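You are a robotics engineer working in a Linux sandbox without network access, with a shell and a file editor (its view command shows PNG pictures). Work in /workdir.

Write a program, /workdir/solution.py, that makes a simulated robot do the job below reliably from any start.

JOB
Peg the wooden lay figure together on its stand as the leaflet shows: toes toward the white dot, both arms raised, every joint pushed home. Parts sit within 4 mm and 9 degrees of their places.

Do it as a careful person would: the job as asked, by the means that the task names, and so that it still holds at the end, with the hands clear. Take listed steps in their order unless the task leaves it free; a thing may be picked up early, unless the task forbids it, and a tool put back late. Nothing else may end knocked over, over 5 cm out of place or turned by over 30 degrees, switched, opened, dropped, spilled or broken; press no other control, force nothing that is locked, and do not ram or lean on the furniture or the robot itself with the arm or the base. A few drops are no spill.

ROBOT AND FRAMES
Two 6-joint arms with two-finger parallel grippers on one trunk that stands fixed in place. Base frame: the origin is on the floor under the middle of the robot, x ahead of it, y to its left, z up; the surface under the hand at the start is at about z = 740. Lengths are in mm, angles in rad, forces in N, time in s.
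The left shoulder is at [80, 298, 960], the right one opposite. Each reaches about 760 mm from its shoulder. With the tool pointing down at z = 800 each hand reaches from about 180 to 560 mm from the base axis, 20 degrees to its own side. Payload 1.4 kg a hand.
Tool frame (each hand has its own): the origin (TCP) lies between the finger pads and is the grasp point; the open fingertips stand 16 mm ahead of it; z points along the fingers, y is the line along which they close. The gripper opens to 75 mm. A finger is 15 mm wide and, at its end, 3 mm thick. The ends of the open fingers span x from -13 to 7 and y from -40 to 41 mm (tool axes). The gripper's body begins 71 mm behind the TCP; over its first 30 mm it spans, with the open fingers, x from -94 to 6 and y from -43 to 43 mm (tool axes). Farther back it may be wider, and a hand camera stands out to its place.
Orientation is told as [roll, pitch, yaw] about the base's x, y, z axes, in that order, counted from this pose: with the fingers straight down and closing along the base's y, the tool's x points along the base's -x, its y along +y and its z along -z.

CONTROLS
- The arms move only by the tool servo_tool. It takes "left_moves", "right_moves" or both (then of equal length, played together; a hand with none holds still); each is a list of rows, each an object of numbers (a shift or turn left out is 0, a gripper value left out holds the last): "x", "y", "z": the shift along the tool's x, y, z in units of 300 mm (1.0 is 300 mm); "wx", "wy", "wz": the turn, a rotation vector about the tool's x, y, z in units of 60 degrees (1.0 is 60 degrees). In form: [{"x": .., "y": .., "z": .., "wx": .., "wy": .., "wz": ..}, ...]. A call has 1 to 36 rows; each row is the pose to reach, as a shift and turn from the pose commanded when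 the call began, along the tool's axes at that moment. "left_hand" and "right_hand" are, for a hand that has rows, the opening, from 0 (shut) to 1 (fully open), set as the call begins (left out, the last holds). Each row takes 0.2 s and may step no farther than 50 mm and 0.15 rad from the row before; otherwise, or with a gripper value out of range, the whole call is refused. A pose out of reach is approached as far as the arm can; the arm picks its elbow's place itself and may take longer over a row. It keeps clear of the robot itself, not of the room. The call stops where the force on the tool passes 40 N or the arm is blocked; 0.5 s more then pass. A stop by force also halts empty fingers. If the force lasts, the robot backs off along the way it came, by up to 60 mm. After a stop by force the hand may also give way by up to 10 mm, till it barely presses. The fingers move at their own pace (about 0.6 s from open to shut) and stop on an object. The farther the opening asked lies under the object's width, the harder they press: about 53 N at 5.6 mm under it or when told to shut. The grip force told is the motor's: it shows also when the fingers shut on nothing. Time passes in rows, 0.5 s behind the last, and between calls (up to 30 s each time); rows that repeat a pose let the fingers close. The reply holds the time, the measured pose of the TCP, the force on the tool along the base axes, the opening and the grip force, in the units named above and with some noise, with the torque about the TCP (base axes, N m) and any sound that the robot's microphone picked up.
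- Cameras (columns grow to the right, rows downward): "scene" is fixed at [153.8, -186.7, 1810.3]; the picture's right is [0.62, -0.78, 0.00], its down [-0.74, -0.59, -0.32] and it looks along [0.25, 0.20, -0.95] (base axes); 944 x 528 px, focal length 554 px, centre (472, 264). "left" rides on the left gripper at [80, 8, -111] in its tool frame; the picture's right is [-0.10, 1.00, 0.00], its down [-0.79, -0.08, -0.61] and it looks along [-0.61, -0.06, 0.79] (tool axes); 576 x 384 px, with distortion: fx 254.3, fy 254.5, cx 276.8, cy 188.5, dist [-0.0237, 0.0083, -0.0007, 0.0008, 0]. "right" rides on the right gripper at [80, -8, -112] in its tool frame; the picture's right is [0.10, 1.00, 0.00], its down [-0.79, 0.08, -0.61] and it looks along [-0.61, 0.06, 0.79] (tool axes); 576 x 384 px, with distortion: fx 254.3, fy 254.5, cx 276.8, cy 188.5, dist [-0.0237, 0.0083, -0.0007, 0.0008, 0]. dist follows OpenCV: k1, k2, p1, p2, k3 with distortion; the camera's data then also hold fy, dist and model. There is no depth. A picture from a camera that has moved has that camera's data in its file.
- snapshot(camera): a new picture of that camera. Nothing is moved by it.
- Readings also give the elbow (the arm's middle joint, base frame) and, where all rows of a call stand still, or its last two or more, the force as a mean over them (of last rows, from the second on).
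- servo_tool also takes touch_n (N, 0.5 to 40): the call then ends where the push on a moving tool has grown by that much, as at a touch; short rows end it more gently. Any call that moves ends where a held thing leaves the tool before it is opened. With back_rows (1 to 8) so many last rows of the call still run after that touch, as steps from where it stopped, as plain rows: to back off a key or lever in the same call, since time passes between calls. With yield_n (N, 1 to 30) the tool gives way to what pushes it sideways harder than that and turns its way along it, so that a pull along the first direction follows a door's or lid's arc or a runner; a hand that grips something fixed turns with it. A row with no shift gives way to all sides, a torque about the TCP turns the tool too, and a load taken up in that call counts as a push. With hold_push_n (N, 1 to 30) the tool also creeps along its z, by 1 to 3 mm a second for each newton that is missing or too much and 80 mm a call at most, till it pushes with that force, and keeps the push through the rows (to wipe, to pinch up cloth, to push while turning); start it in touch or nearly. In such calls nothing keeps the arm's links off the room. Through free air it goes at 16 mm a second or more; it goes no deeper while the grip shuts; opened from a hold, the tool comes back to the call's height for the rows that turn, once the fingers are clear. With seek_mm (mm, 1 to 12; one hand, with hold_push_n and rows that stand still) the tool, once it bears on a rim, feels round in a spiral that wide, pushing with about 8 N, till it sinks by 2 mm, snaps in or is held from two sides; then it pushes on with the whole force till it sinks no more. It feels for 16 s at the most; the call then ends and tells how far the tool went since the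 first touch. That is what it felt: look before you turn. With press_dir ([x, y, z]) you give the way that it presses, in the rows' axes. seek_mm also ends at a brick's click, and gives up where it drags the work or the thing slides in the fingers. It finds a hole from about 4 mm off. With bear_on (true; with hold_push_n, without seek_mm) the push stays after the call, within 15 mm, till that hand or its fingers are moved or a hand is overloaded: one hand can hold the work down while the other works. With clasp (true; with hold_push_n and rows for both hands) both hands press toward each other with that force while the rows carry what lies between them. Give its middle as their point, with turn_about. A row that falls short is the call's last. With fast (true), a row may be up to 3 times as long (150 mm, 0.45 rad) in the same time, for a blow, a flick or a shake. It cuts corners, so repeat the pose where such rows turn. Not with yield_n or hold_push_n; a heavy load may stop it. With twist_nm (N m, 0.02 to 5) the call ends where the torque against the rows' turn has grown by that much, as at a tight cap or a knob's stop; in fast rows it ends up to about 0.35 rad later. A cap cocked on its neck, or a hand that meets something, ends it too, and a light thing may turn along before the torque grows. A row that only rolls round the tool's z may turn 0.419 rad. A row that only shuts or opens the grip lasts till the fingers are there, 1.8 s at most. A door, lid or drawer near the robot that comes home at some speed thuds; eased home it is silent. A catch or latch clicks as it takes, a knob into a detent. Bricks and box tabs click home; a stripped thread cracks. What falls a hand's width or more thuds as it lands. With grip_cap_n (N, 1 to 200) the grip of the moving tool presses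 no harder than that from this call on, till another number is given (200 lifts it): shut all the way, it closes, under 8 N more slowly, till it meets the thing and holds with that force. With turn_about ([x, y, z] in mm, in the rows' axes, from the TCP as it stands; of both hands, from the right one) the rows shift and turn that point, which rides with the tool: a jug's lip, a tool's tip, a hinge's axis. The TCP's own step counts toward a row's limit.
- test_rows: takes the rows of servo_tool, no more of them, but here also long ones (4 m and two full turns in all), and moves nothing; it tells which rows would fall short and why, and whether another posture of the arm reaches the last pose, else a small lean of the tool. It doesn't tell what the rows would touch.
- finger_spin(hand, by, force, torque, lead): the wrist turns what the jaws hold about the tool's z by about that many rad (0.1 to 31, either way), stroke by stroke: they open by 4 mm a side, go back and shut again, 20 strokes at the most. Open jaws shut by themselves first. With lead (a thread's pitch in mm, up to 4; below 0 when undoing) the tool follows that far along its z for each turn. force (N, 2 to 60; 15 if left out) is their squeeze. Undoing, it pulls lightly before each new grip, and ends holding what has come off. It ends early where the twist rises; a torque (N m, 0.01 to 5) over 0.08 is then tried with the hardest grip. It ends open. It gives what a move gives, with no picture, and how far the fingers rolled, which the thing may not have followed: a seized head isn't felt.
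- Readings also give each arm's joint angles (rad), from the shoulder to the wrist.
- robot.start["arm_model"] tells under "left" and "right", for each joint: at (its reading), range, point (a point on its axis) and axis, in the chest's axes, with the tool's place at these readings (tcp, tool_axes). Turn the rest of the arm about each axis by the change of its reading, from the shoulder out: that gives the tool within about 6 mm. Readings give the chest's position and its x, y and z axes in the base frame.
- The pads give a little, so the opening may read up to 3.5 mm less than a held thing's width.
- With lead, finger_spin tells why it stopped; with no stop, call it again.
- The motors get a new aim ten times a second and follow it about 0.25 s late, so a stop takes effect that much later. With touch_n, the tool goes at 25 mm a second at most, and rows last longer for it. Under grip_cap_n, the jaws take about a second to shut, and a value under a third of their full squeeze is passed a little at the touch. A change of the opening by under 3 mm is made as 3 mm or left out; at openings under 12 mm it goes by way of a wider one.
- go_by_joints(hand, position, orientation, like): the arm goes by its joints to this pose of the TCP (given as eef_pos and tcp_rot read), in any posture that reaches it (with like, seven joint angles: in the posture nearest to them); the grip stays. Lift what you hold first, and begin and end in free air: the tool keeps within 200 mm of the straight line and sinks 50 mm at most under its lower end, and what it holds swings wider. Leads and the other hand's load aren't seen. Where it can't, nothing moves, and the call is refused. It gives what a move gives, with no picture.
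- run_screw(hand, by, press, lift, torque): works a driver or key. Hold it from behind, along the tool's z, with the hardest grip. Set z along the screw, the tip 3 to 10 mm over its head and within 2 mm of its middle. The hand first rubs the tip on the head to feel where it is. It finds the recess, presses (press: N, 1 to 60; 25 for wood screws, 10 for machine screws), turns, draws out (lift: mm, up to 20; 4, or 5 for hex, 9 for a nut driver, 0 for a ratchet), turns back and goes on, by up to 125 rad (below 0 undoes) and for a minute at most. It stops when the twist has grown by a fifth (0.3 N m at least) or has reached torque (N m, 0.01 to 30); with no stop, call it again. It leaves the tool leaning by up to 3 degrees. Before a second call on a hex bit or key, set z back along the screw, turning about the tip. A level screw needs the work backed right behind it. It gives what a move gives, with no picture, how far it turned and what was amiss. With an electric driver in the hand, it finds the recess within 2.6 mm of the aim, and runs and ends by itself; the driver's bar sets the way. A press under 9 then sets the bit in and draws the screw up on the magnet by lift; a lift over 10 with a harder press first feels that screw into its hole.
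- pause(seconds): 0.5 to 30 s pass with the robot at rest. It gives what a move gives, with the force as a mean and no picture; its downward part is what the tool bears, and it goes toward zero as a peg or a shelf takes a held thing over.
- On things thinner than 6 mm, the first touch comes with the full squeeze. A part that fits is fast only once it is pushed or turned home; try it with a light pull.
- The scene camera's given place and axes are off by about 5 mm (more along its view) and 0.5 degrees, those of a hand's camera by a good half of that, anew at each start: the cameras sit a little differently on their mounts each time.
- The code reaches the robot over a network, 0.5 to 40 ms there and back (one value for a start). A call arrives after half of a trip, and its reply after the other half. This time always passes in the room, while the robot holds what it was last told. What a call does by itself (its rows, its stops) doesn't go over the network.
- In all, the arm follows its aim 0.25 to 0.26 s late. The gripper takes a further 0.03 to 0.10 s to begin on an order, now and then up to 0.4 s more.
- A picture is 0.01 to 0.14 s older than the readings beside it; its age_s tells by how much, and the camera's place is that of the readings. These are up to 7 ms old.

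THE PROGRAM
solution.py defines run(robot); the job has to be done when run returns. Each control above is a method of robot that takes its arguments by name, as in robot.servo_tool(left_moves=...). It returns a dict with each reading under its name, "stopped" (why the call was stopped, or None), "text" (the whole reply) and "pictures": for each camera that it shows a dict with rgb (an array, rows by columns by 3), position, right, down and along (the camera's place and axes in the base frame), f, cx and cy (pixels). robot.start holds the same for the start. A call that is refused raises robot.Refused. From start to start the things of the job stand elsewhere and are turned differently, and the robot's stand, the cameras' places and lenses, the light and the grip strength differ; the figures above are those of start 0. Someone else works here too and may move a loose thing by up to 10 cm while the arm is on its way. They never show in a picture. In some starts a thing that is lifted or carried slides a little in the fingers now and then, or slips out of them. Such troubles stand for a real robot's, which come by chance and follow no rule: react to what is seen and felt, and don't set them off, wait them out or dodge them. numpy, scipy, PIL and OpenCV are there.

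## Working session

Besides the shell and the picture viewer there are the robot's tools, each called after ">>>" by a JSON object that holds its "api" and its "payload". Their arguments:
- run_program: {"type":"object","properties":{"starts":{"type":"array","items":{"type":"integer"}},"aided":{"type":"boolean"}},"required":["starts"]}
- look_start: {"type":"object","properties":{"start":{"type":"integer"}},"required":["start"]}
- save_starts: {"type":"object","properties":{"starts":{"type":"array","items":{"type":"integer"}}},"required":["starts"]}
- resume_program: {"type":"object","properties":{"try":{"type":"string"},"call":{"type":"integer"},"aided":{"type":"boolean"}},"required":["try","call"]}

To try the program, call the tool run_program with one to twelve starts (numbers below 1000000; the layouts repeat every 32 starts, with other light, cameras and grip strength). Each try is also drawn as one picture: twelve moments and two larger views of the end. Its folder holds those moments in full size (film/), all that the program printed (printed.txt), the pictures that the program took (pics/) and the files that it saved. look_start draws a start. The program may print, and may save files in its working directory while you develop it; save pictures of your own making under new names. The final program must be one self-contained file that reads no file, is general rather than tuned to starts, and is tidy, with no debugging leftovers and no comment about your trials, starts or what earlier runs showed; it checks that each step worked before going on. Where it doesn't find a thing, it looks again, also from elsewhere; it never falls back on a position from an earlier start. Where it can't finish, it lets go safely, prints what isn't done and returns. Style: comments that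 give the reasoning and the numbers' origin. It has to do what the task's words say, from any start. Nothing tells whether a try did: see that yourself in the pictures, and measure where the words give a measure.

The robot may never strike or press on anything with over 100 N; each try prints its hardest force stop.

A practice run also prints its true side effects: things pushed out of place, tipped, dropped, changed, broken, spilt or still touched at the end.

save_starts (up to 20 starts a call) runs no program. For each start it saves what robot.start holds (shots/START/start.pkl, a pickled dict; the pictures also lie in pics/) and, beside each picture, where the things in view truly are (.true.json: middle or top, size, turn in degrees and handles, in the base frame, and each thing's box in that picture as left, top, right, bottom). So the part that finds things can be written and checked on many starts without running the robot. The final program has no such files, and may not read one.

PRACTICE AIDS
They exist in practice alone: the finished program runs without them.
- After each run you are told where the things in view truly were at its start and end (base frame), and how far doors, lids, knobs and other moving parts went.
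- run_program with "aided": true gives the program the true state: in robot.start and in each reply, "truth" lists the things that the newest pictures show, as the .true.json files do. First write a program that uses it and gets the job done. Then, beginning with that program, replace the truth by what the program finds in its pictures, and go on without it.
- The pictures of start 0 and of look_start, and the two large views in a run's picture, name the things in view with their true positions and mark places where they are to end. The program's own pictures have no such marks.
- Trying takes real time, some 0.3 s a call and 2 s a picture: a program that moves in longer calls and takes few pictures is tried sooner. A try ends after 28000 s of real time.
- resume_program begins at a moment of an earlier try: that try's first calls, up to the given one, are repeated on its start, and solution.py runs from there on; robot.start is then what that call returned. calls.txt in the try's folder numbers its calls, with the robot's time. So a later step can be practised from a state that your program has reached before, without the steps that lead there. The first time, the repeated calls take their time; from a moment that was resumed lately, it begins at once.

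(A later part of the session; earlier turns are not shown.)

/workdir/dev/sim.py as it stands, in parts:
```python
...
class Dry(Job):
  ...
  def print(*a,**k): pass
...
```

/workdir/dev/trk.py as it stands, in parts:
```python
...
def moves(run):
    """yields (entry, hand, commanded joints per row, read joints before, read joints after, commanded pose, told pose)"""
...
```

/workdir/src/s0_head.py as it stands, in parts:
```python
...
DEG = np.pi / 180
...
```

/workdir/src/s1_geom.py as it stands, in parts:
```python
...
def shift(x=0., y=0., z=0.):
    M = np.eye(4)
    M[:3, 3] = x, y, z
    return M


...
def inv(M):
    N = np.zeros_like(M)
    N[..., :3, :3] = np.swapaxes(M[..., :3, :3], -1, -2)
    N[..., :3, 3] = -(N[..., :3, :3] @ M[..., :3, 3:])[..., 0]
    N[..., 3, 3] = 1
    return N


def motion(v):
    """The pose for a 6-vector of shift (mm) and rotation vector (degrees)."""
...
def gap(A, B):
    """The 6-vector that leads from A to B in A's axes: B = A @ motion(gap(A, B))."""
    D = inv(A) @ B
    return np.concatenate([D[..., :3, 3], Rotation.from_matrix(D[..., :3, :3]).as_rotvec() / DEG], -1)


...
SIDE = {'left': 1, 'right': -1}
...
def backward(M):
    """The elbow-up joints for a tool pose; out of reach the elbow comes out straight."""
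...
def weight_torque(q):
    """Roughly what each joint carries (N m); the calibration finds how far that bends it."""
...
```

```bash
cd /workdir && cat > /tmp/a.py <<'E'
exec(open('/workdir/dev/trk.py').read().split("if __name__")[0])
for run in ['019_start0','019_start13','019_start9','019_start1']:
  M=list(moves(run))
  for n in SIDE:
    X=[m for m in M if m[1]==n];print(run,n,len(X),[(m[0]['n'],m[0]['r']['stopped'][:30]) for m in X if m[0]['r']['stopped']])
    for k in range(0,len(X),40):
        S=X[k:k+40]
        D=np.array([gap(shift(450,0,900),T2@inv(T)@shift(450,0,900)) for e,_,Q,q0,q,T,T2 in S])
        print('   ',S[0][0]['n'],'D',np.median(D,0).round(2),'sd',D.std(0).round(1))
E
python3 /tmp/a.py
```

```text
019_start0 left 188 [(341, 'stopped in row 4 (left hand): '), (386, 'stopped in row 4 (left hand): ')]
    1 D [-0.32  0.01 -0.81  0.01  0.16 -0.09] sd [3.2 1.8 3.2 0.5 0.6 0.6]
    169 D [-0.76  0.56 -0.75  0.16  0.23 -0.03] sd [2.5 1.3 3.  0.5 0.4 0.5]
    347 D [-0.48  0.61 -0.46  0.34  0.27 -0.07] sd [3.1 2.5 2.7 0.5 0.5 0.6]
    448 D [-2.22  1.06 -0.95  0.09  0.46  0.19] sd [3.4 2.1 2.1 0.4 0.6 0.6]
    696 D [-0.84  2.48 -1.55  0.43  0.3   0.46] sd [4.4 2.2 2.2 0.3 0.5 0.6]
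019_start0 right 291 []
    4 D [-0.49 -0.55  0.21 -0.09  0.14  0.25] sd [2.7 1.6 2.5 0.6 0.6 0.6]
    155 D [-0.95 -0.29  0.34 -0.12  0.23 -0.1 ] sd [1.4 1.4 2.2 0.3 0.4 0.5]
    299 D [ 0.33  0.21 -2.94 -0.1   0.13 -0.53] sd [4.7 3.  2.3 0.4 0.6 0.8]
    470 D [ 6.87 -2.56 -6.2  -0.28 -0.13 -1.14] sd [2.9 2.1 2.6 0.5 0.6 0.4]
    609 D [ 7.27 -2.32 -5.17 -0.15 -0.21 -1.47] sd [3.1 2.7 2.9 0.6 0.6 0.4]
    735 D [ 5.01 -1.81 -4.63 -0.14  0.15 -1.54] sd [3.  1.7 3.2 0.6 0.7 0.5]
    853 D [ 6.6  -1.04 -3.12  0.1  -0.1  -1.35] sd [3.7 0.8 2.1 0.3 0.6 0.8]
    941 D [ 5.21 -1.08 -2.87  0.22 -0.37 -1.1 ] sd [3.7 1.7 1.6 0.3 0.5 0.8]
019_start13 left 234 [(326, 'stopped in row 4 (left hand): ')]
    1 D [-0.33 -0.44 -1.6   0.12  0.22  0.11] sd [3.3 1.9 3.2 0.4 0.6 0.6]
    135 D [-0.76  0.25 -0.31  0.5   0.16  0.28] sd [2.3 1.3 2.2 0.4 0.5 0.5]
    272 D [-0.81  1.24 -0.36  0.33 -0.01  0.17] sd [3.3 3.  2.5 0.7 0.6 0.6]
    383 D [-3.07  2.19 -2.61  0.44  0.68 -0.02] sd [3.2 2.5 2.8 0.4 0.6 0.5]
    510 D [-2.32  0.49  0.25  0.12  0.28 -0.23] sd [3.1 2.1 2.5 0.4 0.6 0.6]
    706 D [-1.88  1.62 -1.6   0.25  0.23  0.37] sd [3.1 2.6 2.2 0.3 0.6 0.6]
019_start13 right 227 []
    6 D [-0.14  0.08  0.27 -0.18  0.27  0.2 ] sd [3.  1.6 2.5 0.4 0.5 0.6]
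    157 D [-0.9   0.05  0.22 -0.02  0.39 -0.2 ] sd [2.2 1.6 2.2 0.4 0.6 0.6]
    358 D [ 0.96  1.05 -2.34 -0.16  0.2  -0.4 ] sd [2.3 2.  2.1 0.4 0.4 0.5]
    544 D [ 1.22  0.08 -2.8  -0.18  0.28 -1.05] sd [3.2 2.5 2.3 0.5 0.5 0.6]
    663 D [ 1.89  1.53 -0.96 -0.02  0.31 -0.58] sd [2.6 1.5 1.9 0.3 0.5 0.5]
    792 D [ 1.08  0.31 -2.44 -0.34  0.43 -0.39] sd [3.1 2.1 2.2 0.4 0.5 0.4]
019_start9 left 184 []
    1 D [-0.23  0.24 -0.65  0.11  0.34  0.22] sd [3.5 2.2 2.6 0.6 0.5 0.6]
    138 D [-0.74  0.18 -0.73  0.18  0.39  0.08] sd [1.5 1.3 3.3 0.6 0.5 0.4]
    278 D [-2.41  0.99 -1.23  0.28  0.41  0.09] sd [2.3 2.  3.  0.5 0.5 0.5]
    408 D [-1.49  2.11 -1.    0.19  0.38  0.35] sd [2.4 1.7 2.3 0.4 0.5 0.5]
    528 D [-2.31  1.59 -2.37  0.26  0.57  0.16] sd [3.8 2.3 2.  0.3 0.5 0.7]
019_start9 right 127 []
    8 D [-0.42 -0.42  0.24 -0.12  0.14  0.03] sd [3.1 2.4 2.6 0.4 0.5 0.7]
    195 D [-1.45 -0.58  0.68 -0.13  0.18  0.14] sd [2.6 2.1 3.2 0.4 0.5 0.6]
    377 D [-1.54 -1.22 -0.83 -0.31  0.28 -0.04] sd [2.7 2.  2.4 0.5 0.5 0.5]
    562 D [-0.02 -0.99 -0.98 -0.25  0.28  0.5 ] sd [3.3 2.9 2.4 0.3 0.4 0.6]
019_start1 left 526 [(830, 'stopped in row 24 (left hand):')]
    1 D [-0.65 -0.23  1.3  -0.27  0.35  0.08] sd [3.4 1.9 3.3 0.5 0.7 0.6]
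    114 D [-0.21 -0.11  0.33  0.02  0.21 -0.01] sd [2.2 1.2 3.4 0.4 0.5 0.5]
    272 D [-1.7  -0.01 -1.19  0.16  0.46 -0.55] sd [2.6 1.8 2.7 0.4 0.5 0.6]
    376 D [-0.75 -0.65  0.12  0.1   0.43  0.  ] sd [3.5 1.5 2.5 0.3 0.7 0.6]
    475 D [-3.56  2.07 -1.93  0.47  1.02 -0.63] sd [3.8 1.7 2.2 0.3 0.8 0.6]
    587 D [-0.2  -0.46 -0.1   0.05  0.08  0.04] sd [3.2 1.5 2.7 0.4 0.9 0.6]
    675 D [-1.73  0.52 -1.65  0.13  0.42 -0.35] sd [4.8 1.3 2.7 0.4 0.9 0.6]
    753 D [-0.63  0.2  -0.29  0.06  0.45  0.04] sd [14.5  1.5  4.5  0.4  0.9  0.7]
    840 D [-1.37  0.34 -0.81  0.2   0.32  0.03] sd [4.4 2.1 2.8 0.5 0.6 0.8]
    981 D [-0.99  0.75 -1.36  0.13  0.47  0.47] sd [5.  2.2 3.  0.4 0.7 0.9]
    1133 D [-0.92  0.55 -0.42  0.1   0.35  0.47] sd [4.5 2.4 3.  0.4 0.7 0.8]
    1317 D [-1.07  0.71 -0.15 -0.01  0.58 -0.1 ] sd [4.8 2.1 2.9 0.4 0.6 0.9]
    1471 D [-0.83  1.07 -0.92  0.11  0.63  0.34] sd [4.8 2.1 2.9 0.4 0.7 0.8]
    1617 D [ 1.14  0.7  -0.9   0.15  0.22  0.83] sd [3.5 2.2 2.3 0.4 0.5 0.7]
019_start1 right 321 []
    6 D [-0.74 -0.84  0.9  -0.1   0.11  0.18] sd [2.4 1.8 2.6 0.3 0.5 0.6]
    210 D [-0.58 -0.55  0.83 -0.13  0.09  0.39] sd [2.4 1.9 2.8 0.4 0.5 0.7]
    681 D [-1.81  0.29  1.64 -0.29  0.85 -0.41] sd [2.9 2.2 2.5 0.4 0.7 0.8]
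    956 D [-2.08  0.8  -1.09 -0.42  1.19 -1.1 ] sd [3.1 2.1 2.5 0.4 0.6 0.7]
    1102 D [-1.19  0.97 -1.13 -0.38  1.06 -0.75] sd [3.  1.9 2.6 0.4 0.6 0.8]
    1236 D [-2.46  0.6   0.54 -0.32  1.14 -0.86] sd [3.7 2.3 2.8 0.4 0.6 0.7]
    1361 D [-2.48  1.1  -0.38 -0.32  1.24 -0.63] sd [3.3 2.  2.8 0.4 0.6 0.8]
    1522 D [-1.73  0.13 -1.36 -0.37  1.17 -0.9 ] sd [3.4 2.2 2.4 0.3 0.6 0.8]
    1656 D [ 5.18 -5.23 -2.48 -0.61  0.65 -1.36] sd [0. 0. 0. 0. 0. 0.]
```

```bash
cd /workdir && python3 dev/trk.py 019_start0 280 476 right | cut -c1-170 | awk '{$1=$1};1' | sed 's/\[ /[/g; s/ \]/]/g; s/\. / /g'
```

```text
280 r 5 q [49 42 60 34 36 38.] dcmd [0.1 0.5 1.3 -0.3 -0.3 0.5] q-cmd [0.01 0.05 -0.36 0.93 0.65 0.61] pos [-0.5 -2.2 0.6] F [-2 -3 -0.]
283 r 5 q [49 42 61 34 36 38.] dcmd [0.2 0 -0 -0 0.1 0.1] q-cmd [-0.07 0.01 0.08 0.56 0.41 0.21] pos [-0.8 -3 -1.7] F [1 -1 -1.]
286 r 5 q [50 42 60 35 36 39.] dcmd [0 0.3 -1 1 -0 0.6] q-cmd [0.04 -0.14 0.08 0.59 0.6 0.82] pos [-1.3 -2.1 -0.] F [-1 -2 0.]
289 r 5 q [50 42 59 35 36 39.] dcmd [-0 0.2 -0.4 0.5 0 -0.1] q-cmd [0.05 -0.19 0.15 0.59 0.53 0.63] pos [-1.2 -2.3 0.1] F [-4 -4 -2.]
292 r 5 q [49 43 59 36 36 39.] dcmd [-0.1 0.1 -0.2 0.2 -0.1 0.1] q-cmd [-0.07 -0.05 0.04 0.83 0.37 0.67] pos [-1.4 -2.5 -0.7] F [1 2 0.]
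295 r 4 q [49 43 61 33 36 38.] dcmd [0 -0.7 2.5 -2.5 0.4 -0.2] q-cmd [-0.09 0.56 -0.67 0.93 0.21 0.45] pos [-0.2 -0.8 -2.8] F [2 3 -0.]
298 r 7 q [49 42 64 29 37 38.] dcmd [0 0.6 2.4 -2.9 0.6 0.4] q-cmd [0 -0.19 0.38 -0.14 0.01 -0.18] pos [-0.2 -0.6 0.1] F [-4 -4 -2.]
299 r 1 q [49 42 64 29 37 38.] dcmd [0 0 -0 0 0 0.] q-cmd [0 -0.19 0.26 -0.09 0.01 -0.18] pos [-0 -0.6 0.4] F [-2 -4 -1.]
300 r 7 q [52 39 59 40 38 41.] dcmd [2.2 -4.1 -5.3 11 1.9 2.7] q-cmd [0.09 0.55 0.1 -0.5 -0.29 -0.34] pos [0.2 2.4 -4.9] F [1 1 -1.]
303 r 16 q [39 36 97 23 40 64.] dcmd [-12.8 -1.8 38.3 -17.6 2.1 24.] q-cmd [-0.03 -0.19 0.04 0.68 -0.47 -0.45] pos [-2.8 -0.8 -0.5] F [0 0 1.]
305 r 5 q [37 42 98 15 40 62.] dcmd [-2.2 5.7 0.5 -7.7 -1.4 -3.5] q-cmd [0.02 -0.14 0.06 0.4 0.49 0.52] pos [-0.2 -1.3 1.3] F [-2 0 1.]
307 r 4 q [37 44 99 11 41 60.] dcmd [0 1.5 1.7 -4.7 2.3 -1.8] q-cmd [-0.02 -0.21 -0.13 0.62 -0.6 0.69] pos [-1 1.5 0.6] F [0 0 1.]
308 r 1 q [37 44 99 11 41 60.] dcmd [0 0 0 0 -0 -0.] q-cmd [-0.02 0.08 -0.42 0.51 -0.25 0.69] pos [0.6 1.2 0.2] F [-3 -2 1.]
309 r 4 q [36 40 96 17 41 60.] dcmd [-0.1 -4.7 -2.1 7 -0.4 0.3] q-cmd [-0.02 0.75 -0.58 0.26 0.04 0.33] pos [0.5 0.5 -3.2] F [0 -0 -2.]
311 r 29 q [36 39 55 38 -20 -16.] dcmd [-0.1 -0.4 -42 19.8 -60.3 -75.1] q-cmd [-0.01 -0.23 0.14 0.81 -0.41 -0.5] pos [-3.3 -1.4 -0.6] F [-4 -3 -1.]
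315 r 5 q [36 38 59 34 -20 -15.] dcmd [0 -1.3 4 -3.4 -0.1 -0.4] q-cmd [0.08 0.43 -0.29 0.9 -0.35 0.41] pos [-2.8 0.5 -4.6] F [5 3 1.]
318 r 5 q [36 39 57 36 -20 -16.] dcmd [-0.5 0.6 -1.4 1.4 -0.8 -0.3] q-cmd [0.06 0.42 -0.7 0.62 -0.31 0.41] pos [-1.5 1.7 -0.5] F [-0 0 -0.]
321 r 5 q [36 39 58 36 -20 -16.] dcmd [0.1 -0.2 0.7 -0.4 0.3 -0.1] q-cmd [0.08 0.77 -0.77 1.28 -0.36 0.43] pos [-2.8 1 -4.9] F [4 3 2.]
324 r 5 q [36 38 58 35 -20 -15.] dcmd [0.1 -0.1 0 -0.1 0.2 0.2] q-cmd [0.11 0.51 -0.21 0.53 -0.43 0.41] pos [-2.4 0.9 -5.3] F [4 3 2.]
327 r 5 q [36 39 60 34 -20 -16.] dcmd [-0.1 0.8 1.8 -1.5 -1.4 -0.3] q-cmd [0.1 -0.04 -0.32 0.75 0.52 0.4] pos [-0.9 -1.1 1.1] F [-3 -1 0.]
330 r 4 q [36 38 62 32 -20 -16.] dcmd [-0 -0.8 2 -1.9 0.2 0.3] q-cmd [0.12 0.38 -0.31 0.67 0.3 0.09] pos [-0.7 -0.1 -3.2] F [4 3 0.]
331 r 1 q [36 38 62 32 -20 -16.] dcmd [0 0 0 0 0 0.] q-cmd [0.12 0.38 -0.31 0.67 0.3 0.09] pos [-0.9 0.2 -3.2] F [1 0 -1.]
332 r 7 q [35 34 57 40 -21 -16.] dcmd [-1.2 -3.8 -6.2 10.9 -1.1 -1.4] q-cmd [0.11 -0.16 1.34 -1.6 0.62 0.81] pos [1.2 1.3 -3.9] F [0 1 -1.]
342 r 18 q [-24 -15 113 67 -2 -2.] dcmd [-59.6 -48 55.3 25.8 20 14.2] q-cmd [0.55 -1.34 2.11 -1.13 -0.33 0.8] pos [-2.4 5 -4.7] F [1 -0 0.]
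350 r 16 q [35 16 95 15 -17 -11.] dcmd [59.5 29.5 -16.3 -52.8 -16.8 -9.6] q-cmd [0.43 0.03 0.44 -0.23 1.43 1.61] pos [-1 0.4 -3.3] F [-3 -2 -1.]
354 r 5 q [35 21 105 15 -14 -15.] dcmd [-0.3 5.8 9.4 1.8 4.9 -3.9] q-cmd [0.57 -0 0.3 -1.67 0.11 1.76] pos [0 6.8 1.3] F [-1 0 0.]
358 r 15 q [-25 -15 113 67 -2 -3.] dcmd [-59.3 -35.3 6.9 50.9 12 13.6] q-cmd [0.25 -1.15 1.79 -0.89 -0.45 0.44] pos [-2.3 4 -4.1] F [2 0 1.]
364 r 14 q [52 8 112 29 -10 -15.] dcmd [75.9 22.1 0.8 -37.7 -9.3 -14.] q-cmd [0.69 0.23 0.33 -0.7 1.17 1.83] pos [-1.7 1.7 -2.9] F [-1 -1 0.]
369 r 11 q [39 37 69 69 -28 -89.] dcmd [-12 29.4 -43.2 41 -17.9 -74.2] q-cmd [0.32 -0.09 0.54 -1.76 0.6 2.26] pos [2.4 2.6 -1.3] F [-0 0 0.]
371 r 3 q [45 44 65 66 -32 -86.] dcmd [5.8 6.4 -5 -4 -3.1 4.1] q-cmd [0.24 -0.26 0.65 -1.35 0.63 0.79] pos [1.1 2 -0.8] F [-4 -3 -2.]
373 r 24 q [-25 -16 113 67 -2 -3.] dcmd [-69.6 -58 47.3 0.8 30.3 84.3] q-cmd [0.2 -1.41 2 -0.76 -0.61 0.22] pos [-3.8 4.6 -4.4] F [2 -1 1.]
377 r 17 q [60 17 108 21 -1 3.] dcmd [84.7 30.2 -2.6 -46.8 0.9 5.8] q-cmd [0.32 1.03 -0.95 0.29 0.38 0.5] pos [-0.1 2.8 -2.7] F [-1 -2 -0.]
379 r 17 q [-25 -15 113 67 -2 -2.] dcmd [-84.7 -30 2.4 46.9 -2 -6.9] q-cmd [0.24 -1.18 1.85 -0.88 0.44 1.76] pos [-2.9 2.5 -3.8] F [2 1 1.]
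391 r 16 q [34 16 95 14 -17 -11.] dcmd [59.5 29.5 -16 -52.9 -15.8 -8.6] q-cmd [-0.31 0.44 0.27 -0.39 1.43 1.44] pos [4.5 -4.1 -4.6] F [-2 -2 -1.]
395 r 5 q [34 22 104 15 -14 -15.] dcmd [-0.2 5.8 9.3 1.8 4.9 -3.9] q-cmd [-0.44 0.63 -0.33 -1.39 0.24 1.66] pos [6.4 1.3 0.] F [-1 0 0.]
400 r 18 q [57 43 68 46 30 58.] dcmd [23.5 19.9 -34.3 29.5 44.2 75.3] q-cmd [-0.87 1.37 -1.88 -0.04 -0.62 -0.25] pos [8.7 2.1 -1.6] F [-1 -4 -0.]
402 r 6 q [69 38 69 62 24 75.] dcmd [11.6 -5.5 0.7 16.1 -7.4 16.4] q-cmd [-0.98 2.14 -2.32 -0.06 0.6 0.05] pos [11.8 4.5 -5.] F [2 3 0.]
404 r 20 q [-24 -15 113 67 -2 -2.] dcmd [-94.4 -49.8 40.2 5.5 -25.9 -79.2] q-cmd [0.39 -0.93 1.69 -0.89 0.99 2.38] pos [-2.6 1.9 -4.3] F [2 -1 1.]
407 r 17 q [45 18 100 36 -18 -34.] dcmd [70.2 31.4 -11 -31.2 -16 -31.3] q-cmd [-0.46 0.71 -0.25 -0.43 0.88 1.3] pos [5.5 -2.2 -3.4] F [-2 -2 0.]
409 r 17 q [-25 -15 113 67 -2 -2.] dcmd [-70.2 -31.4 10.9 31.2 17 32.4] q-cmd [0.28 -1.31 2.01 -1.25 -0.23 1.01] pos [-1.5 3.8 -4.] F [2 -1 1.]
415 r 17 q [54 19 106 23 -11 -14.] dcmd [79.2 31.6 -4.4 -45 -9.8 -12.6] q-cmd [-0.72 1.27 -1.07 0.01 0.69 1.09] pos [7.8 -0.4 -3.2] F [-2 -2 -0.]
417 r 18 q [69 31 87 41 23 55.] dcmd [15.5 11.8 -18.6 19.1 34.5 70.6] q-cmd [-0.83 1.31 -1.48 -0.43 -0.22 -0.28] pos [8.3 4.5 -2.2] F [-1 -4 -1.]
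419 r 20 q [-25 -15 112 67 -2 -2.] dcmd [-94.7 -43.3 23 25.9 -25.7 -59.1] q-cmd [0.09 -0.97 1.44 -1.16 0.59 2.11] pos [-1.2 0.8 -3.2] F [1 -1 0.]
429 r 20 q [16 29 90 5 -71 -35.] dcmd [40.7 43 -22.7 -60.3 -69.9 -33.2] q-cmd [-0.4 -0.08 1.35 -2.81 1.65 2.59] pos [4.9 -4 -4.9] F [-3 -1 -0.]
452 r 5 q [20 20 79 25 -54 -31.] dcmd [4.6 -9.5 -10.4 20.4 18.2 5.6] q-cmd [-0.38 0.17 1.48 -2.96 0.11 0.46] pos [6.2 -1 -4.8] F [0 -1 -1.]
466 r 13 q [-4 18 141 -34 -21 -14.] dcmd [-24.5 -2.6 62.8 -60.7 33.4 16.8] q-cmd [0.15 0.78 0.69 -0.98 0.64 0.46] pos [-2.8 -0.2 -6.6] F [3 1 -1.]
468 r 5 q [-2 29 136 -39 -19 -14.] dcmd [1.8 11.3 -5.1 -4.6 1.6 0.4] q-cmd [0.04 0.55 0.85 -1.45 0.98 0.65] pos [-2.9 -1.6 -4.6] F [-2 -0 2.]
470 r 3 q [-2 32 135 -41 -19 -14.] dcmd [0.7 3.1 -0.7 -2.7 -0.4 -0.2] q-cmd [-0.06 0.56 0.47 -1.13 1.3 0.84] pos [-1.5 -3.5 -4.2] F [-2 1 1.]
471 r 1 q [-2 32 135 -41 -19 -14.] dcmd [0 0 0 0 0 0.] q-cmd [-0.06 0.67 0.47 -1.36 1.3 0.95] pos [-0.7 -3.3 -4.] F [-1 0 1.]
472 r 4 q [-2 25 135 -35 -18 -14.] dcmd [-0.1 -7.3 -0.3 7.2 1.2 0.8] q-cmd [-0.09 1.06 0.47 -1.9 0.51 0.27] pos [0.3 -2.2 -5.] F [-0 0 -1.]
475 r 20 q [40 43 28 52 -2 -3.] dcmd [42.1 18.8 -106.2 85.8 16.6 10.9] q-cmd [-0.47 0.81 -0.48 -0.52 0.65 0.21] pos [7.8 -2.4 -3.3] F [-2 -2 -2.]
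```

```bash
cd /workdir && cat > /tmp/a.py <<'E'
exec(open('/workdir/dev/trk.py').read().split("if __name__")[0])
from scipy.optimize import least_squares
for run in ['019_start9','019_start13']:
  M=list(moves(run))
  for n in SIDE:
    X=[m for m in M if m[1]==n and len(m[2])>2];base=shift(60,300*SIDE[n],960)
    print(run,n)
    W=np.array([np.sign(Q[-1]-Q[-3])*(abs(Q[-1]-Q[-3])>.3*DEG) for e,_,Q,q0,q,T,T2 in X]);T=np.array([m[5] for m in X]);q=np.array([m[4] for m in X]);N=np.array([m[0]['n'] for m in X])
    seg=np.minimum(np.arange(len(X))*4//len(X),3);C=shift(450,0,900)
    def res(x):
        D=C@motion(x[:24].reshape(4,6))@inv(C);r=(q-backward(inv(base)@D[seg]@T))/DEG+W*x[24:30]-x[30:36]*weight_torque(q)
        return (r*abs(W)).ravel()
    s=least_squares(res,np.zeros(36),loss='soft_l1',f_scale=.1);print(s.x[:24].reshape(4,6).round(2),'\n fr',s.x[24:30],'sag',s.x[30:],'mad',np.median(abs(res(s.x).reshape(-1,6)),0))
E
python3 /tmp/a.py
```

```text
019_start9 left
[[ 0.2   0.1  -0.07  0.04  0.06  0.08]
 [-0.11  0.07  0.06 -0.04  0.05  0.04]
 [ 0.1   0.76  0.57 -0.06 -0.07  0.03]
 [-0.23  0.11  0.3  -0.   -0.05  0.01]] 
 fr [0.07 0.23 0.15 0.67 0.62 0.58] sag [ 0.25  0.01  0.01  0.11  0.25 -2.9 ] mad [0.   0.03 0.08 0.09 0.   0.04]
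019_start9 right
[[-0.45 -0.17  1.14 -0.04 -0.04  0.06]
 [-0.48 -0.03  0.5  -0.06 -0.01  0.05]
 [-0.6  -0.59 -0.49 -0.1   0.02  0.01]
 [ 0.28 -0.04  0.82 -0.04 -0.04 -0.  ]] 
 fr [0.04 0.19 0.08 0.6  0.61 0.56] sag [-2.4   0.01  0.01 -0.02  0.23 -1.31] mad [0.03 0.07 0.08 0.13 0.   0.05]
019_start13 left
[[-0.22 -0.2   0.04  0.08 -0.06 -0.05]
 [-0.98 -0.16 -0.63  0.04  0.02 -0.06]
 [-0.7   0.5   0.36  0.04  0.03  0.05]
 [-0.72 -0.12  0.4   0.05 -0.14 -0.09]] 
 fr [0.03 0.26 0.16 0.72 0.5  0.56] sag [-0.55  0.01 -0.01  0.08  0.3   5.52] mad [0.02 0.08 0.1  0.15 0.   0.06]
019_start13 right
[[-0.23 -0.35 -0.42 -0.09  0.04  0.  ]
 [ 1.21  0.69 -1.81 -0.12  0.14 -0.75]
 [ 1.34  1.03 -2.26 -0.08  0.11 -0.79]
 [ 1.89  0.94 -2.32 -0.1   0.12 -0.8 ]] 
 fr [0.04 0.25 0.13 0.63 0.46 0.58] sag [-35.52   0.01  -0.01   0.04   0.39   0.55] mad [0.   0.06 0.11 0.14 0.   0.04]
```

```bash
cd /workdir && python3 dev/trk.py 019_start0 95 178 right | cut -c1-170 | awk '{$1=$1};1' | sed 's/\[ /[/g; s/ \]/]/g; s/\. / /g'; grep -n -A22 'SEAT 2 ' runs/019_start0/out.txt | awk '{$1=$1};1' | sed 's/\[ /[/g; s/ \]/]/g; s/\. / /g' | cut -c1-170 | head -14
```

```text
95 r 4 q [28 41 94 45 -56 -92.] dcmd [-0.3 -4.5 -2 7 0.6 -1.3] q-cmd [-0.05 0.55 -0.12 0.29 -0.03 -0.05] pos [-0.7 -0.9 -2.6] F [1 0 -2.]
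97 r 13 q [29 48 80 13 -44 -43.] dcmd [0.6 8.1 -14.2 -32.3 12.6 49.9] q-cmd [-0.01 -0.33 0.21 0.63 -0.45 -0.63] pos [-2.6 -0.6 1.4] F [-0 0 0.]
101 r 5 q [29 51 77 16 -45 -46.] dcmd [0.5 3 -3 2 -1.4 -2.8] q-cmd [0.03 -0.24 -0.07 0.79 -0.47 -0.78] pos [-1.6 0.1 1.9] F [1 1 1.]
107 r 5 q [29 51 77 14 -46 -45.] dcmd [-0.5 0 0.2 -0.5 -1.1 -0.2] q-cmd [0.04 -0.28 0.44 -0.06 -0.4 -0.32] pos [-1.9 0.3 0.6] F [1 0 0.]
110 r 5 q [29 51 77 14 -46 -45.] dcmd [0.2 -0.5 0.7 -0.7 0.8 0.7] q-cmd [-0.06 -0.08 -0.17 0.92 -0.8 -0.66] pos [-2.3 -0.2 1.7] F [-2 -1 1.]
113 r 5 q [29 51 76 15 -46 -46.] dcmd [-0.1 0.4 -0.7 0.7 -0.3 -0.7] q-cmd [-0.06 0.03 -0.47 0.64 -0.73 -0.79] pos [-0.4 1.1 2.6] F [-5 -2 0.]
116 r 5 q [29 51 77 15 -46 -46.] dcmd [-0 -0.1 0.2 0.1 -0.1 -0.1] q-cmd [0.07 -0.01 -0.03 0.32 -0.91 -0.55] pos [-2.5 0.8 0.3] F [1 0 0.]
119 r 4 q [29 52 77 14 -47 -47.] dcmd [-0.2 0.9 0.5 -1.2 -1.9 -2.1] q-cmd [0.02 -0.25 -0.22 0.37 -0.01 0.45] pos [0.2 0.7 3.1] F [-2 0 1.]
122 r 4 q [28 52 78 13 -47 -46.] dcmd [-0.3 0.1 0.3 -0.3 1.3 1.6] q-cmd [0.13 -0.33 -0.22 -0.01 -1.4 -0.32] pos [-1.7 4.4 6.2] F [-1 2 3.]
125 r 4 q [28 52 78 12 -47 -46.] dcmd [-0.1 -0.6 0.6 -0.3 0 -0.4] q-cmd [0.16 0.25 -0.11 -0.99 -1.52 0.1] pos [-1.5 5.4 2.9] F [-1 1 -2.]
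128 r 4 q [28 52 78 12 -47 -45.] dcmd [0.1 1.1 -0.6 0 0.4 1.4] q-cmd [0.05 -0.35 0.07 -0.81 -1.78 -0.35] pos [-1.1 5.2 6.9] F [-1 2 3.]
129 r 1 q [28 52 78 12 -46 -45.] dcmd [-0 0 -0 0 0 0.] q-cmd [0.05 -0.24 0.36 -0.81 -0.47 -0.35] pos [0.7 1.7 2.9] F [-4 -2 0.]
130 r 7 q [26 46 78 22 -48 -49.] dcmd [-2.6 -7.3 0.2 8.8 -2.7 -4.3] q-cmd [0.08 0.6 -0.37 0.33 0.53 0.08] pos [0.6 -0.7 -4.6] F [1 -0 -2.]
133 r 22 q [56 19 143 -46 7 6.] dcmd [30.1 -26.2 65.3 -68.3 55.8 55.6] q-cmd [-0.33 -0.3 0.07 0.99 -0.8 -0.64] pos [-0.9 -2.3 -1.4] F [-1 -1 2.]
135 r 5 q [55 31 139 -54 6 6.] dcmd [-0.7 11.9 -4.6 -7.7 -1.8 0.3] q-cmd [-0 -0.07 0.36 0.37 0.53 -0.54] pos [-0.2 -4.1 -2.5] F [-1 -2 2.]
137 r 4 q [55 35 138 -59 7 6.] dcmd [-0.1 4.4 -0.7 -5.5 1.6 -1.6] q-cmd [0.08 -0.27 0.34 0.79 -0.27 0.42] pos [-2.8 -1.7 -2.] F [-1 -1 1.]
138 r 1 q [55 35 138 -60 7 6.] dcmd [-0 -0 -0 0 -0 -0.] q-cmd [-0.15 -0.04 0.22 0.39 -0.33 0.25] pos [-0.8 -1.7 -1.6] F [-1 -1 2.]
139 r 4 q [55 27 138 -52 7 6.] dcmd [-0.2 -8.6 0.2 8.9 -0.8 0.1] q-cmd [-0.08 0.31 0.12 -0.5 0.08 0.19] pos [0.9 -0.9 -1.3] F [-1 -0 -3.]
142 r 27 q [24 53 75 14 -69 -59.] dcmd [-31.1 26.9 -63.3 65.1 -74.9 -64.5] q-cmd [0 -0.42 0.43 0.23 -0.32 -0.36] pos [-1.9 -0.2 2.] F [-4 -2 0.]
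146 r 6 q [26 56 67 25 -62 -60.] dcmd [2.1 3.1 -8.3 11.1 6.9 -1.5] q-cmd [-0.05 -0.16 0.09 0.54 -0.59 0.36] pos [-2.9 -0.3 1.3] F [-2 -1 1.]
149 r 5 q [26 57 65 29 -61 -62.] dcmd [0.2 0.3 -2 3 1.4 -1.5] q-cmd [-0.06 0.19 -0.2 0.68 -0.65 0.29] pos [-2.8 -0.1 0.1] F [2 1 -0.]
152 r 5 q [26 57 63 31 -59 -62.] dcmd [0.3 -0.1 -1 1.9 1.6 -0.6] q-cmd [-0.03 -0.09 -0.39 0.92 -0.57 0.52] pos [-2.7 0.2 2.6] F [-3 -2 2.]
155 r 6 q [27 57 63 30 -59 -63.] dcmd [0.2 1.1 -0.5 -0 0.6 -1.] q-cmd [-0.04 -0.42 0.01 0.13 -1.01 0.68] pos [-1.7 0.6 5.6] F [-4 -1 3.]
158 r 3 q [26 57 62 33 -58 -63.] dcmd [-0.2 -1.3 -1.4 3.3 0.1 0.3] q-cmd [-0.09 0.22 -0.08 -0.12 -0.56 -0.02] pos [-0.1 0.6 -0.3] F [-4 -1 -0.]
159 r 5 q [27 57 62 32 -58 -63.] dcmd [0.2 0.7 0.8 -1.7 -0 -0.3] q-cmd [-0.06 0.06 -0.59 0.97 -0.72 0.22] pos [-1.6 0.1 2.6] F [-1 -1 2.]
162 r 5 q [27 58 61 32 -58 -64.] dcmd [-0.1 1.2 -1.1 0.3 -1.1 -0.6] q-cmd [0.09 -0.36 -0.01 0.06 0.25 0.33] pos [0.2 0.4 2.9] F [-5 -2 2.]
165 r 3 q [27 58 61 34 -58 -64.] dcmd [0 -1.4 -0.7 2.7 0.2 0.2] q-cmd [0.08 0.45 0.03 -0.34 0.01 0.11] pos [0.2 0.3 -3.1] F [-0 -0 -2.]
166 r 5 q [27 58 61 34 -58 -64.] dcmd [0.1 0.6 0.9 -1.8 0.8 -0.2] q-cmd [-0.01 -0 -0.5 1.27 -0.47 -0.11] pos [-2.9 0 1.9] F [-4 -1 -1.]
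172 r 4 q [27 58 63 30 -58 -63.] dcmd [-0.1 -0.2 1.8 -3 0.4 2.5] q-cmd [0.01 0.24 -0.01 0.52 -0.76 -0.7] pos [-3 0.2 -1.7] F [5 2 -1.]
175 r 3 q [27 58 63 30 -58 -62.] dcmd [-0.1 0.9 -0.5 -0.8 -0.8 -0.8] q-cmd [0.1 -0.3 -0.06 1.2 -0.07 0.19] pos [-3.2 -0.8 1.6] F [-6 -2 0.]
176 r 1 q [26 58 63 29 -58 -62.] dcmd [-0 0 -0 0 0 -0.] q-cmd [-0.01 -0.19 -0.06 0.51 -0.07 0.19] pos [-1.1 -0.2 2.] F [0 0 2.]
177 r 7 q [23 54 59 42 -60 -67.] dcmd [-3 -4.4 -4.7 13.5 -1.9 -5.2] q-cmd [0.05 0.32 0.48 -0.82 0.5 0.6] pos [0.5 -0.1 -5.2] F [-0 0 -2.]
56: SEAT 2 call 140 t 213
57- e [4.8 1.9 27 2.2 7.6 1.] 0.66 par [0.4 -0 -0.2 -0.4 -0 -0.4] 0.86 F [-4 -2 0.] tell [26, 24] true-est [0 1 1.]
58- e [0.1 -1.7 13.6 -0.7 1.4 -0.2] 0.64 par [-0 0 -0.1 0.1 0.2 -0.1] 0.91 F [-2 -1 1.] tell [21, 27] true-est [-1 0 1.]
59- e [-0.6 -0.5 13.4 -0.6 1.5 0.2] 0.82 par [0 0.1 -0 0.1 0.1 -0.2] 0.89 F [2 1 -0.] tell [19, 26] true-est [-1 0 1.]
60- e [0.3 0.6 17.5 -0.3 0.6 -0.4] 0.88 par [0 -0 -0.1 -0 0.1 0.2] 0.89 F [-3 -2 2.] tell [19, 26] true-est [-1 0 1.]
61- e [0.1 3.3 11.9 1.1 1.6 -0.4] 0.87 par [-0.2 -0.2 0.2 -0.3 -0.8 0.4] 0.91 F [-4 -1 3.] tell [17, 25] true-est [-0 0 1.]
62- e [0.4 0.8 15.6 0.4 0.2 -0.2] 0.93 par [0 -0.1 -0 -0.2 -0.1 0.4] 0.90 F [-1 -1 2.] tell [18, 27] true-est [-1 1 1.]
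63- e [-0.2 4.2 11.9 0.7 0.9 -0.1] 0.88 par [-0.1 -0.1 0.1 0.2 -0.4 0.1] 0.92 F [-5 -2 2.] tell [16, 23] true-est [-1 1 1.]
64- e [1.1 -1 13.9 0.1 -0.2 0.2] 0.92 par [-0 0.1 0.1 -0 0 0.2] 0.90 F [-4 -1 -1.] tell [17, 27] true-est [-1 0 1.]
65- e [0.9 -0.4 13.6 0.4 -0 1.1] 0.82 par [0.1 -0 0.1 -0.1 -0.2 0.1] 0.94 F [-4 -1 -1.] tell [16, 13] 2nd true-est [-1 0 1.]
66- e [0.9 0.2 4.4 0.6 -0.3 -0.4] 0.79 par [0.3 -0.4 0.1 -0.5 0.5 0.3] 0.75 F [5 2 -1.] tell [15, 15] true-est [-1 -0 1.]
67- e [-0.1 -0.2 0.4 0.2 0.3 0.5] 0.91 par [0 -0.2 0 -0.2 0.1 -0.2] 0.89 true-est [-1 0 1.]
68- truth foot(-14 -19 36 y-90 t0) foot(-14 19 36 y-91 t0) shin(0 -19 78 y-31 t0)
69-PICK shin left [127 188 26.] pitch 52 w 19/39 cost 1.5 call 179 t 258
```

```bash
cd /workdir && python3 dev/sum.py 019_start1 | cut -c1-420 | head -32
```

```text
== 019_start1
STOCK 23 views; wanted 17 lost [] found 17 foot(86 185 t1 s0.78) pelv(-234 235 t16 s0.88) call 52 t 87
52 footL p52 w6 =4.7 [-0.9 -0.3 1.2 -0.3 0.3 -0.8] 0.91 S1: 0.1,-2.1,11 -2.4,-0.9,12 -2.0,-1.7,12 -1.2,-1.6,12 -2.1,-0.6,14 -2.0,2.3,10 0.0,3.0,11 0.0,2.3,11 0.3,-2.5,11 -2.0,-1.8,10 -1.8,-1.9,11 -1.3,-1.8,13 -3.0,-1.9,10 -2.4,-0.8,10 0.1,0.1,5 | 0.1,-0.0,-1.6
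116 footL p45 w18 =17.6 [-0 -0.7 -2.7 0.1 -0.1 2.7] 0.91 put down 
132 footR p60 w6 =4.7 [1.3 -0.1 0 0.3 -0.2 -0.6] 0.93 S0: -0.2,-3.0,11 1.3,-2.2,10 1.2,-0.9,11 0.3,-0.4,6 | 0.1,-0.7,-1.4
162 shinL p60 w21 =20.2 [-3.7 1.3 -1 -0.2 3.2 -0.4] 0.82 S3: -0.3,0.2,13 -0.3,-0.3,6 | -0.2,-0.1,0.5
186 shinR p60 w21 =19.4 [-0.5 0.1 -0.3 -0 1.8 0] 0.59 S2: 1.2,-0.4,14 0.2,0.1,10 0.9,-0.5,14 0.2,-0.1,6 | 0.1,0.0,0.1
217 thighL p60 w26 =24.5 [-4.3 -2.1 -1.1 -3.5 2.2 -0.4] 0.89 S5: 0.8,-2.2,16 -0.7,-0.6,16 -0.4,-0.0,6 | -0.2,-0.1,0.3
244 thighR p60 w26 =24.5 [0.2 -0.9 0 -0.8 -0.4 -0.1] 0.86 S4: -1.3,-0.7,19 0.0,-0.4,16 0.3,0.2,6 | -0.1,-0.5,0.5
271 pelviL p45 w67 =65.5 [-1.1 3 -8 0.7 3.2 -2.6] 0.70 S6: 0.1,-2.7,19 -0.6,-1.7,22 -0.2,-0.8,15 | -0.4,0.1,-0.1
298 waistL p52 w31 =28.8 [-0.8 0.7 0.1 -2.3 -0.7 -1.4] 0.71 S7: -0.2,-1.2,14 0.0,-0.0,10 -1.4,-0.5,14 -1.4,0.2,17 -0.5,-2.1,16 -1.8,-1.6,15 -1.0,-1.3,16 0.1,0.0,10 -1.5,0.1,17 2nd -2.1,0.4,18 -0.8,-1.1,15 -0.1,-0.3,10 -1.7,-0.7,12 -0.9,-1.2,15 -1.2,-0.8,15 -1.1,-0.8,15 -0.7,2.8,9 -1.5,0.5,16 2nd -1.4,2.1,18 -1.9,-1.4,14 -0.8,-1.4,16 -1.5,-0.6,15 -0.5,-1.5,16 -0.2,-0.2,10 -2.0,-1.1,14 -0.8,-0.1,18 -1.5,0.2,12
TROUBLE the waist ball does not find its peg call 398 t 480 [-3 7 246] [-15 -93 235]
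 S7: -1.9,-1.5,16 -1.1,-0.8,15 -1.7,0.8,12 -1.0,-1.3,14 -1.0,-1.0,15 -0.5,-0.7,10 -2.0,-0.3,14 2nd -2.2,0.0,14 -3.0,0.7,15 -0.7,-0.9,16 -0.3,-0.1,9 -1.1,0.1,20 0.1,-1.7,12
TROUBLE the left arm does not reach call 445 t 516 [-2 7 239] [-15 -92 237]
 put down 
AUDIT call 458 t 537 unseated [] loose 10 0:[0.1 -0.5 -1 0.4 -0.3 -1] s0.00 1:[-0.5 -0.3 -0.9 0.2 0 -0.5] s0.00
458 waistL p52 w31 =28.8 [-0.2 -1.3 -0.3 1.1 0.2 -8.9] 0.85 S7: -0.8,-1.4,14 0.1,-0.7,15 -0.2,-0.3,10 0.4,-0.7,14 0.1,-0.4,10 1.2,-0.8,14 2nd 1.3,-0.9,14 -0.4,-1.1,16 -0.2,-0.1,10 -1.2,-0.8,14 -0.6,-0.4,17 -0.1,-0.1,10 -1.2,-1.1,15 2nd -1.1,-0.7,15 -0.6,-0.5,17 -0.1,0.1,10 -0.9,-0.1,14 -0.1,-0.1,10
TROUBLE the waist ball does not find its peg call 531 t 605 [-8 -0 246] [-18 -134 227]
 S7: -0.8,-1.9,14 -1.3,-0.9,15 -0.9,-1.5,15 -1.3,-0.5,16 -1.8,-1.4,16 -1.6,0.9,11 -1.3,-0.9,14 -1.0,-1.8,16 -0.7,-1.6,14 -1.3,-0.7,16 -0.8,-0.9,16 -0.1,-0.3,10 -1.1,-1.1,16 2nd -2.2,-1.0,17 0.2,-1.2,17 -0.1,-0.8,10 -0.9,-1.8,14 -0.8,-0.7,16 -0.3,-0.2,10 -1.1,1.3,18 2nd -2.0,0.7,16 -0.1,-1.0,16 -0.1,-0.1,10 -1.2,-0.5,13 0.1,-0.7,16 -1.1,-2.0,12
TROUBLE the waist ball does not find its peg call 620 t 668 [-9 -2 246] [-19 -134 227]
 put down 
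AUDIT call 635 t 703 unseated [] loose 10 0:[0.1 -0.4 -0.9 0.5 -0.3 -1] s0.00 1:[-0.4 -0.3 -1 0.2 -0.1 -0.5] s0.00
635 waistL p45 w31 =28.8 [-0.4 0.2 0.3 0.2 0.3 2.4] 0.92 S7: -0.8,-2.0,13 -0.7,-0.9,16 0.1,-0.8,5 | 0.2,-0.1,-0.0
662 torsoL p60 w38
TROUBLE the fingers closed to 5.0 mm on the torso, not to 38 call 670 t 748 [25 334 104] [-32 -90 234]
AUDIT call 685 t 777 unseated [] loose 8
STOCK 4 views; wanted ['torso'] lost [] found 1 tors(61 342 t1 s0.85) call 693 t 786
693 torsoL p52 w38
TROUBLE the fingers closed to 4.3 mm on the torso, not to 38 call 701 t 797 [36 324 108] [-346 -476 251]
STOCK 4 views; wanted ['torso'] lost [] found 1 tors(59 340 t1 s0.85) call 710 t 806
710 torsoL p45 w40 =38.5 [0.2 1.1 0.1 1.9 1.2 2.5] 0.36 put down 
725 torsoL p68 w38 =33.8 [5.1 -0.3 -1 -2.7 -2.2 0.1] 0.62 S8: 0.2,-1.3,12 -2.0,0.6,17 -1.7,-1.1,13 -2.5,0.0,16 0.1,-1.9,14 -1.5,2.6,12 -1.1,-0.3,14 -0.1,-0.1,1 | -0.2,-0.1,0.4
```

```bash
cd /workdir && python3 dev/sum.py 019_start9 | cut -c1-330 | head -32; grep -h truth runs/019_start9/out.txt | tail -2 | cut -c1-700
```

```text
== 019_start9
STOCK 24 views; wanted 17 lost [] found 17 pelv(-233 -211 t17 s0.88) call 55 t 89
55 footR p52 w6 =4.5 [0.7 0.1 -1 -0.2 -0.6 0.9] 0.93 S0: 2.5,-1.2,12 1.8,-2.4,12 1.3,-1.3,13 -1.0,0.5,7 | -0.5,0.3,-0.9
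84 footL p52 w6 =4.5 [-2 0.7 1.4 0.6 2.7 0.9] 0.88 S1: -2.2,0.9,13 0.2,-0.0,12 -1.6,-0.4,11 -0.1,0.3,9 -0.6,0.1,7 -0.1,-0.2,7 | -0.1,-0.2,-0.5
121 shinL p52 w19 =17.8 [0 2.1 -1 -0.1 -0.3 0.1] 0.89 S3: 0.4,0.4,17 -1.3,-0.5,15 -0.2,-0.0,9 0.2,-1.0,16 -1.1,1.1,16 -1.2,-1.8,15 -1.1,0.5,16 -0.2,-0.0,10 -2.0,0.7,16 2nd -2.0,0.6,15 -0.7,0.5,17 -0.1,0.0,8 | 0.4,-0.1,0.3
178 shinR p52 w19 =17.8 [0.5 -2.1 -0.4 -2.3 -0.3 0.1] 0.83 S2: -2.0,-0.1,17 0.7,-0.5,14 0.2,0.6,7 | 0.1,-0.2,0.1
205 thighL p60 w26 =24.1 [-0.8 -0.5 1.1 -1.6 0.8 -0.1] 0.90 S5: 0.4,-1.0,15 -1.7,0.8,13 -1.2,0.5,15 -0.4,0.6,6 | -0.1,0.2,0.1
236 thighR p45 w26 =24.1 [-0.7 0.7 0.8 -0.3 1.8 0.3] 0.93 S4: 0.3,0.2,14 0.2,-0.3,7 | -0.1,0.0,0.3
260 pelviL p52 w36 =35.3 [1.7 -0.3 -0.7 0.4 -1.5 0.5] 0.89 S6: -0.3,-0.8,21 -0.3,0.5,16 -0.2,0.4,14 | -0.1,-0.5,0.1
288 waistR p52 w31 =29.0 [-0.7 -0.8 -0.3 -0.9 1 -1.2] 0.91 S7: -0.2,-2.6,16 1.5,0.2,15 1.0,0.2,15 0.2,-0.2,8 | 0.5,-0.0,-0.1
318 torsoL p52 w40 =38.5 [0.2 1.6 1 2.3 -1.2 -0.1] 0.62 S8: 0.9,-1.5,16 -0.6,-0.5,16 -0.7,0.4,8 | -0.2,-0.1,0.2
345 neckL p45 w16 =15.0 [-0.9 0.6 -1 0.8 1.2 0.1] 0.82 S9: -0.0,-1.8,16 -0.3,-0.4,20 -0.2,0.3,4 | -0.1,0.2,-0.6
372 headR p45 w33 =31.5 [-0.6 0.5 0.6 0.6 -3.4 0] 0.88 put down 
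388 headL p52 w33 =31.1 [0.5 -0 0.4 3.2 1.2 0.1] 0.82 S10: 0.3,-1.2,14 0.3,-0.9,16 -0.5,0.0,7 | -0.3,-0.1,0.6
415 armR p52 w18 =15.7 [0.6 -1.1 -2.1 0.5 -2.3 0.4] 0.85 S11: 0.4,-0.1,15 2nd 0.4,1.4,15 0.3,1.1,15 -0.3,0.6,17 -0.7,-0.0,8 | -0.5,-0.2,0.1
447 armL p45 w22 =20.6 [2.7 0.3 -0.5 0.1 -0.3 -0.4] 0.93 S12: -0.8,-0.5,18 2nd -0.9,-0.8,18 1.1,-0.6,15 0.8,0.3,17 -0.4,-0.7,9 | -0.4,0.3,-0.9
479 foreaL p52 w14 =12.2 [-1.7 1.6 -0.9 1.9 2.5 0] 0.94 S13: -1.7,-0.0,14 0.9,1.9,23 0.7,0.3,17 0.2,-0.2,18 -0.3,-0.1,9 | 0.0,0.0,-0.2
512 foreaL p45 w14 =12.9 [0.6 0.9 -0 -1.9 0.6 -0.1] 0.82 S14: 0.2,0.5,14 -0.1,-0.5,8 | -0.3,0.1,-0.3
535 handR p45 w21 =20.6 [-0.3 0.2 0.2 3 0.2 2.7] 0.90 S15: 0.8,1.7,14 -1.0,1.2,18 0.7,-0.5,16 0.2,-0.4,7 | -0.1,-0.1,0.1
564 handL p52 w21 =19.2 [0.3 1.4 0.1 1 -0.2 -0.2] 0.86 S16: -1.3,1.4,14 -1.3,0.2,16 0.1,0.2,16 0.5,-0.1,9 | 0.3,0.2,0.2
AUDIT call 609 t 815 unseated [] loose 0 0:[0.3 0.4 -1 -0 0.4 2.2] s0.00 1:[-0 -0.4 -1 -0.8 -0.4 1.4] s0.62
END verdict [6.4 4] ['torso8 [1 1 0] y-4 t0', 'arm11 [-3 0 -1] y-4 t1', 'arm12 [4 1 -1] y-4 t1', 'forearm13 [-5 0 -1] y0 t1', 'forearm14 [6 1 -1] y0 t1', 'hand15 [-5 0 -1] y-4 t1', 'hand16 [6 2 -1] y-2 t1']
END 17 call 613 t 819 cpu 102 MB 429
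   truth foot(-14 -19 36 y-90 t0) foot(-14 19 36 y-90 t0) shin(0 19 78 y-80 t0) shin(0 -19 78 y-62 t0) thig(0 19 142 y-119 t0) thig(0 -19 142 y-1 t0) pelv(0 0 193 y88 t0) wais(0 0 222 y87 t0) tors(1 1 262 y-94 t0) arm(4 59 281 y86 t1) arm(-3 -58 281 y-94 t1) neck(1 1 299 y-92 t0) fore(6 86 311 y-60 t1) fore(-5 -85 311 y111 t1) head(1 1 324 y-20 t0) hand(6 87 345 y88 t1)
   truth foot(-14 -19 36 y-90 t0) foot(-14 19 36 y-90 t0) shin(0 19 78 y-80 t0) shin(0 -19 78 y-62 t0) thig(0 19 142 y-119 t0) thig(0 -19 142 y-1 t0) pelv(0 0 193 y88 t0) wais(0 0 222 y87 t0) tors(1 1 262 y-94 t0) arm(4 59 281 y86 t1) arm(-3 -58 281 y-94 t1) neck(1 1 299 y-92 t0) fore(6 86 311 y-60 t1) fore(-5 -85 311 y111 t1) head(1 1 324 y-20 t0) hand(6 87 345 y88 t1) hand(-5 -85 345 y86 t1)
```

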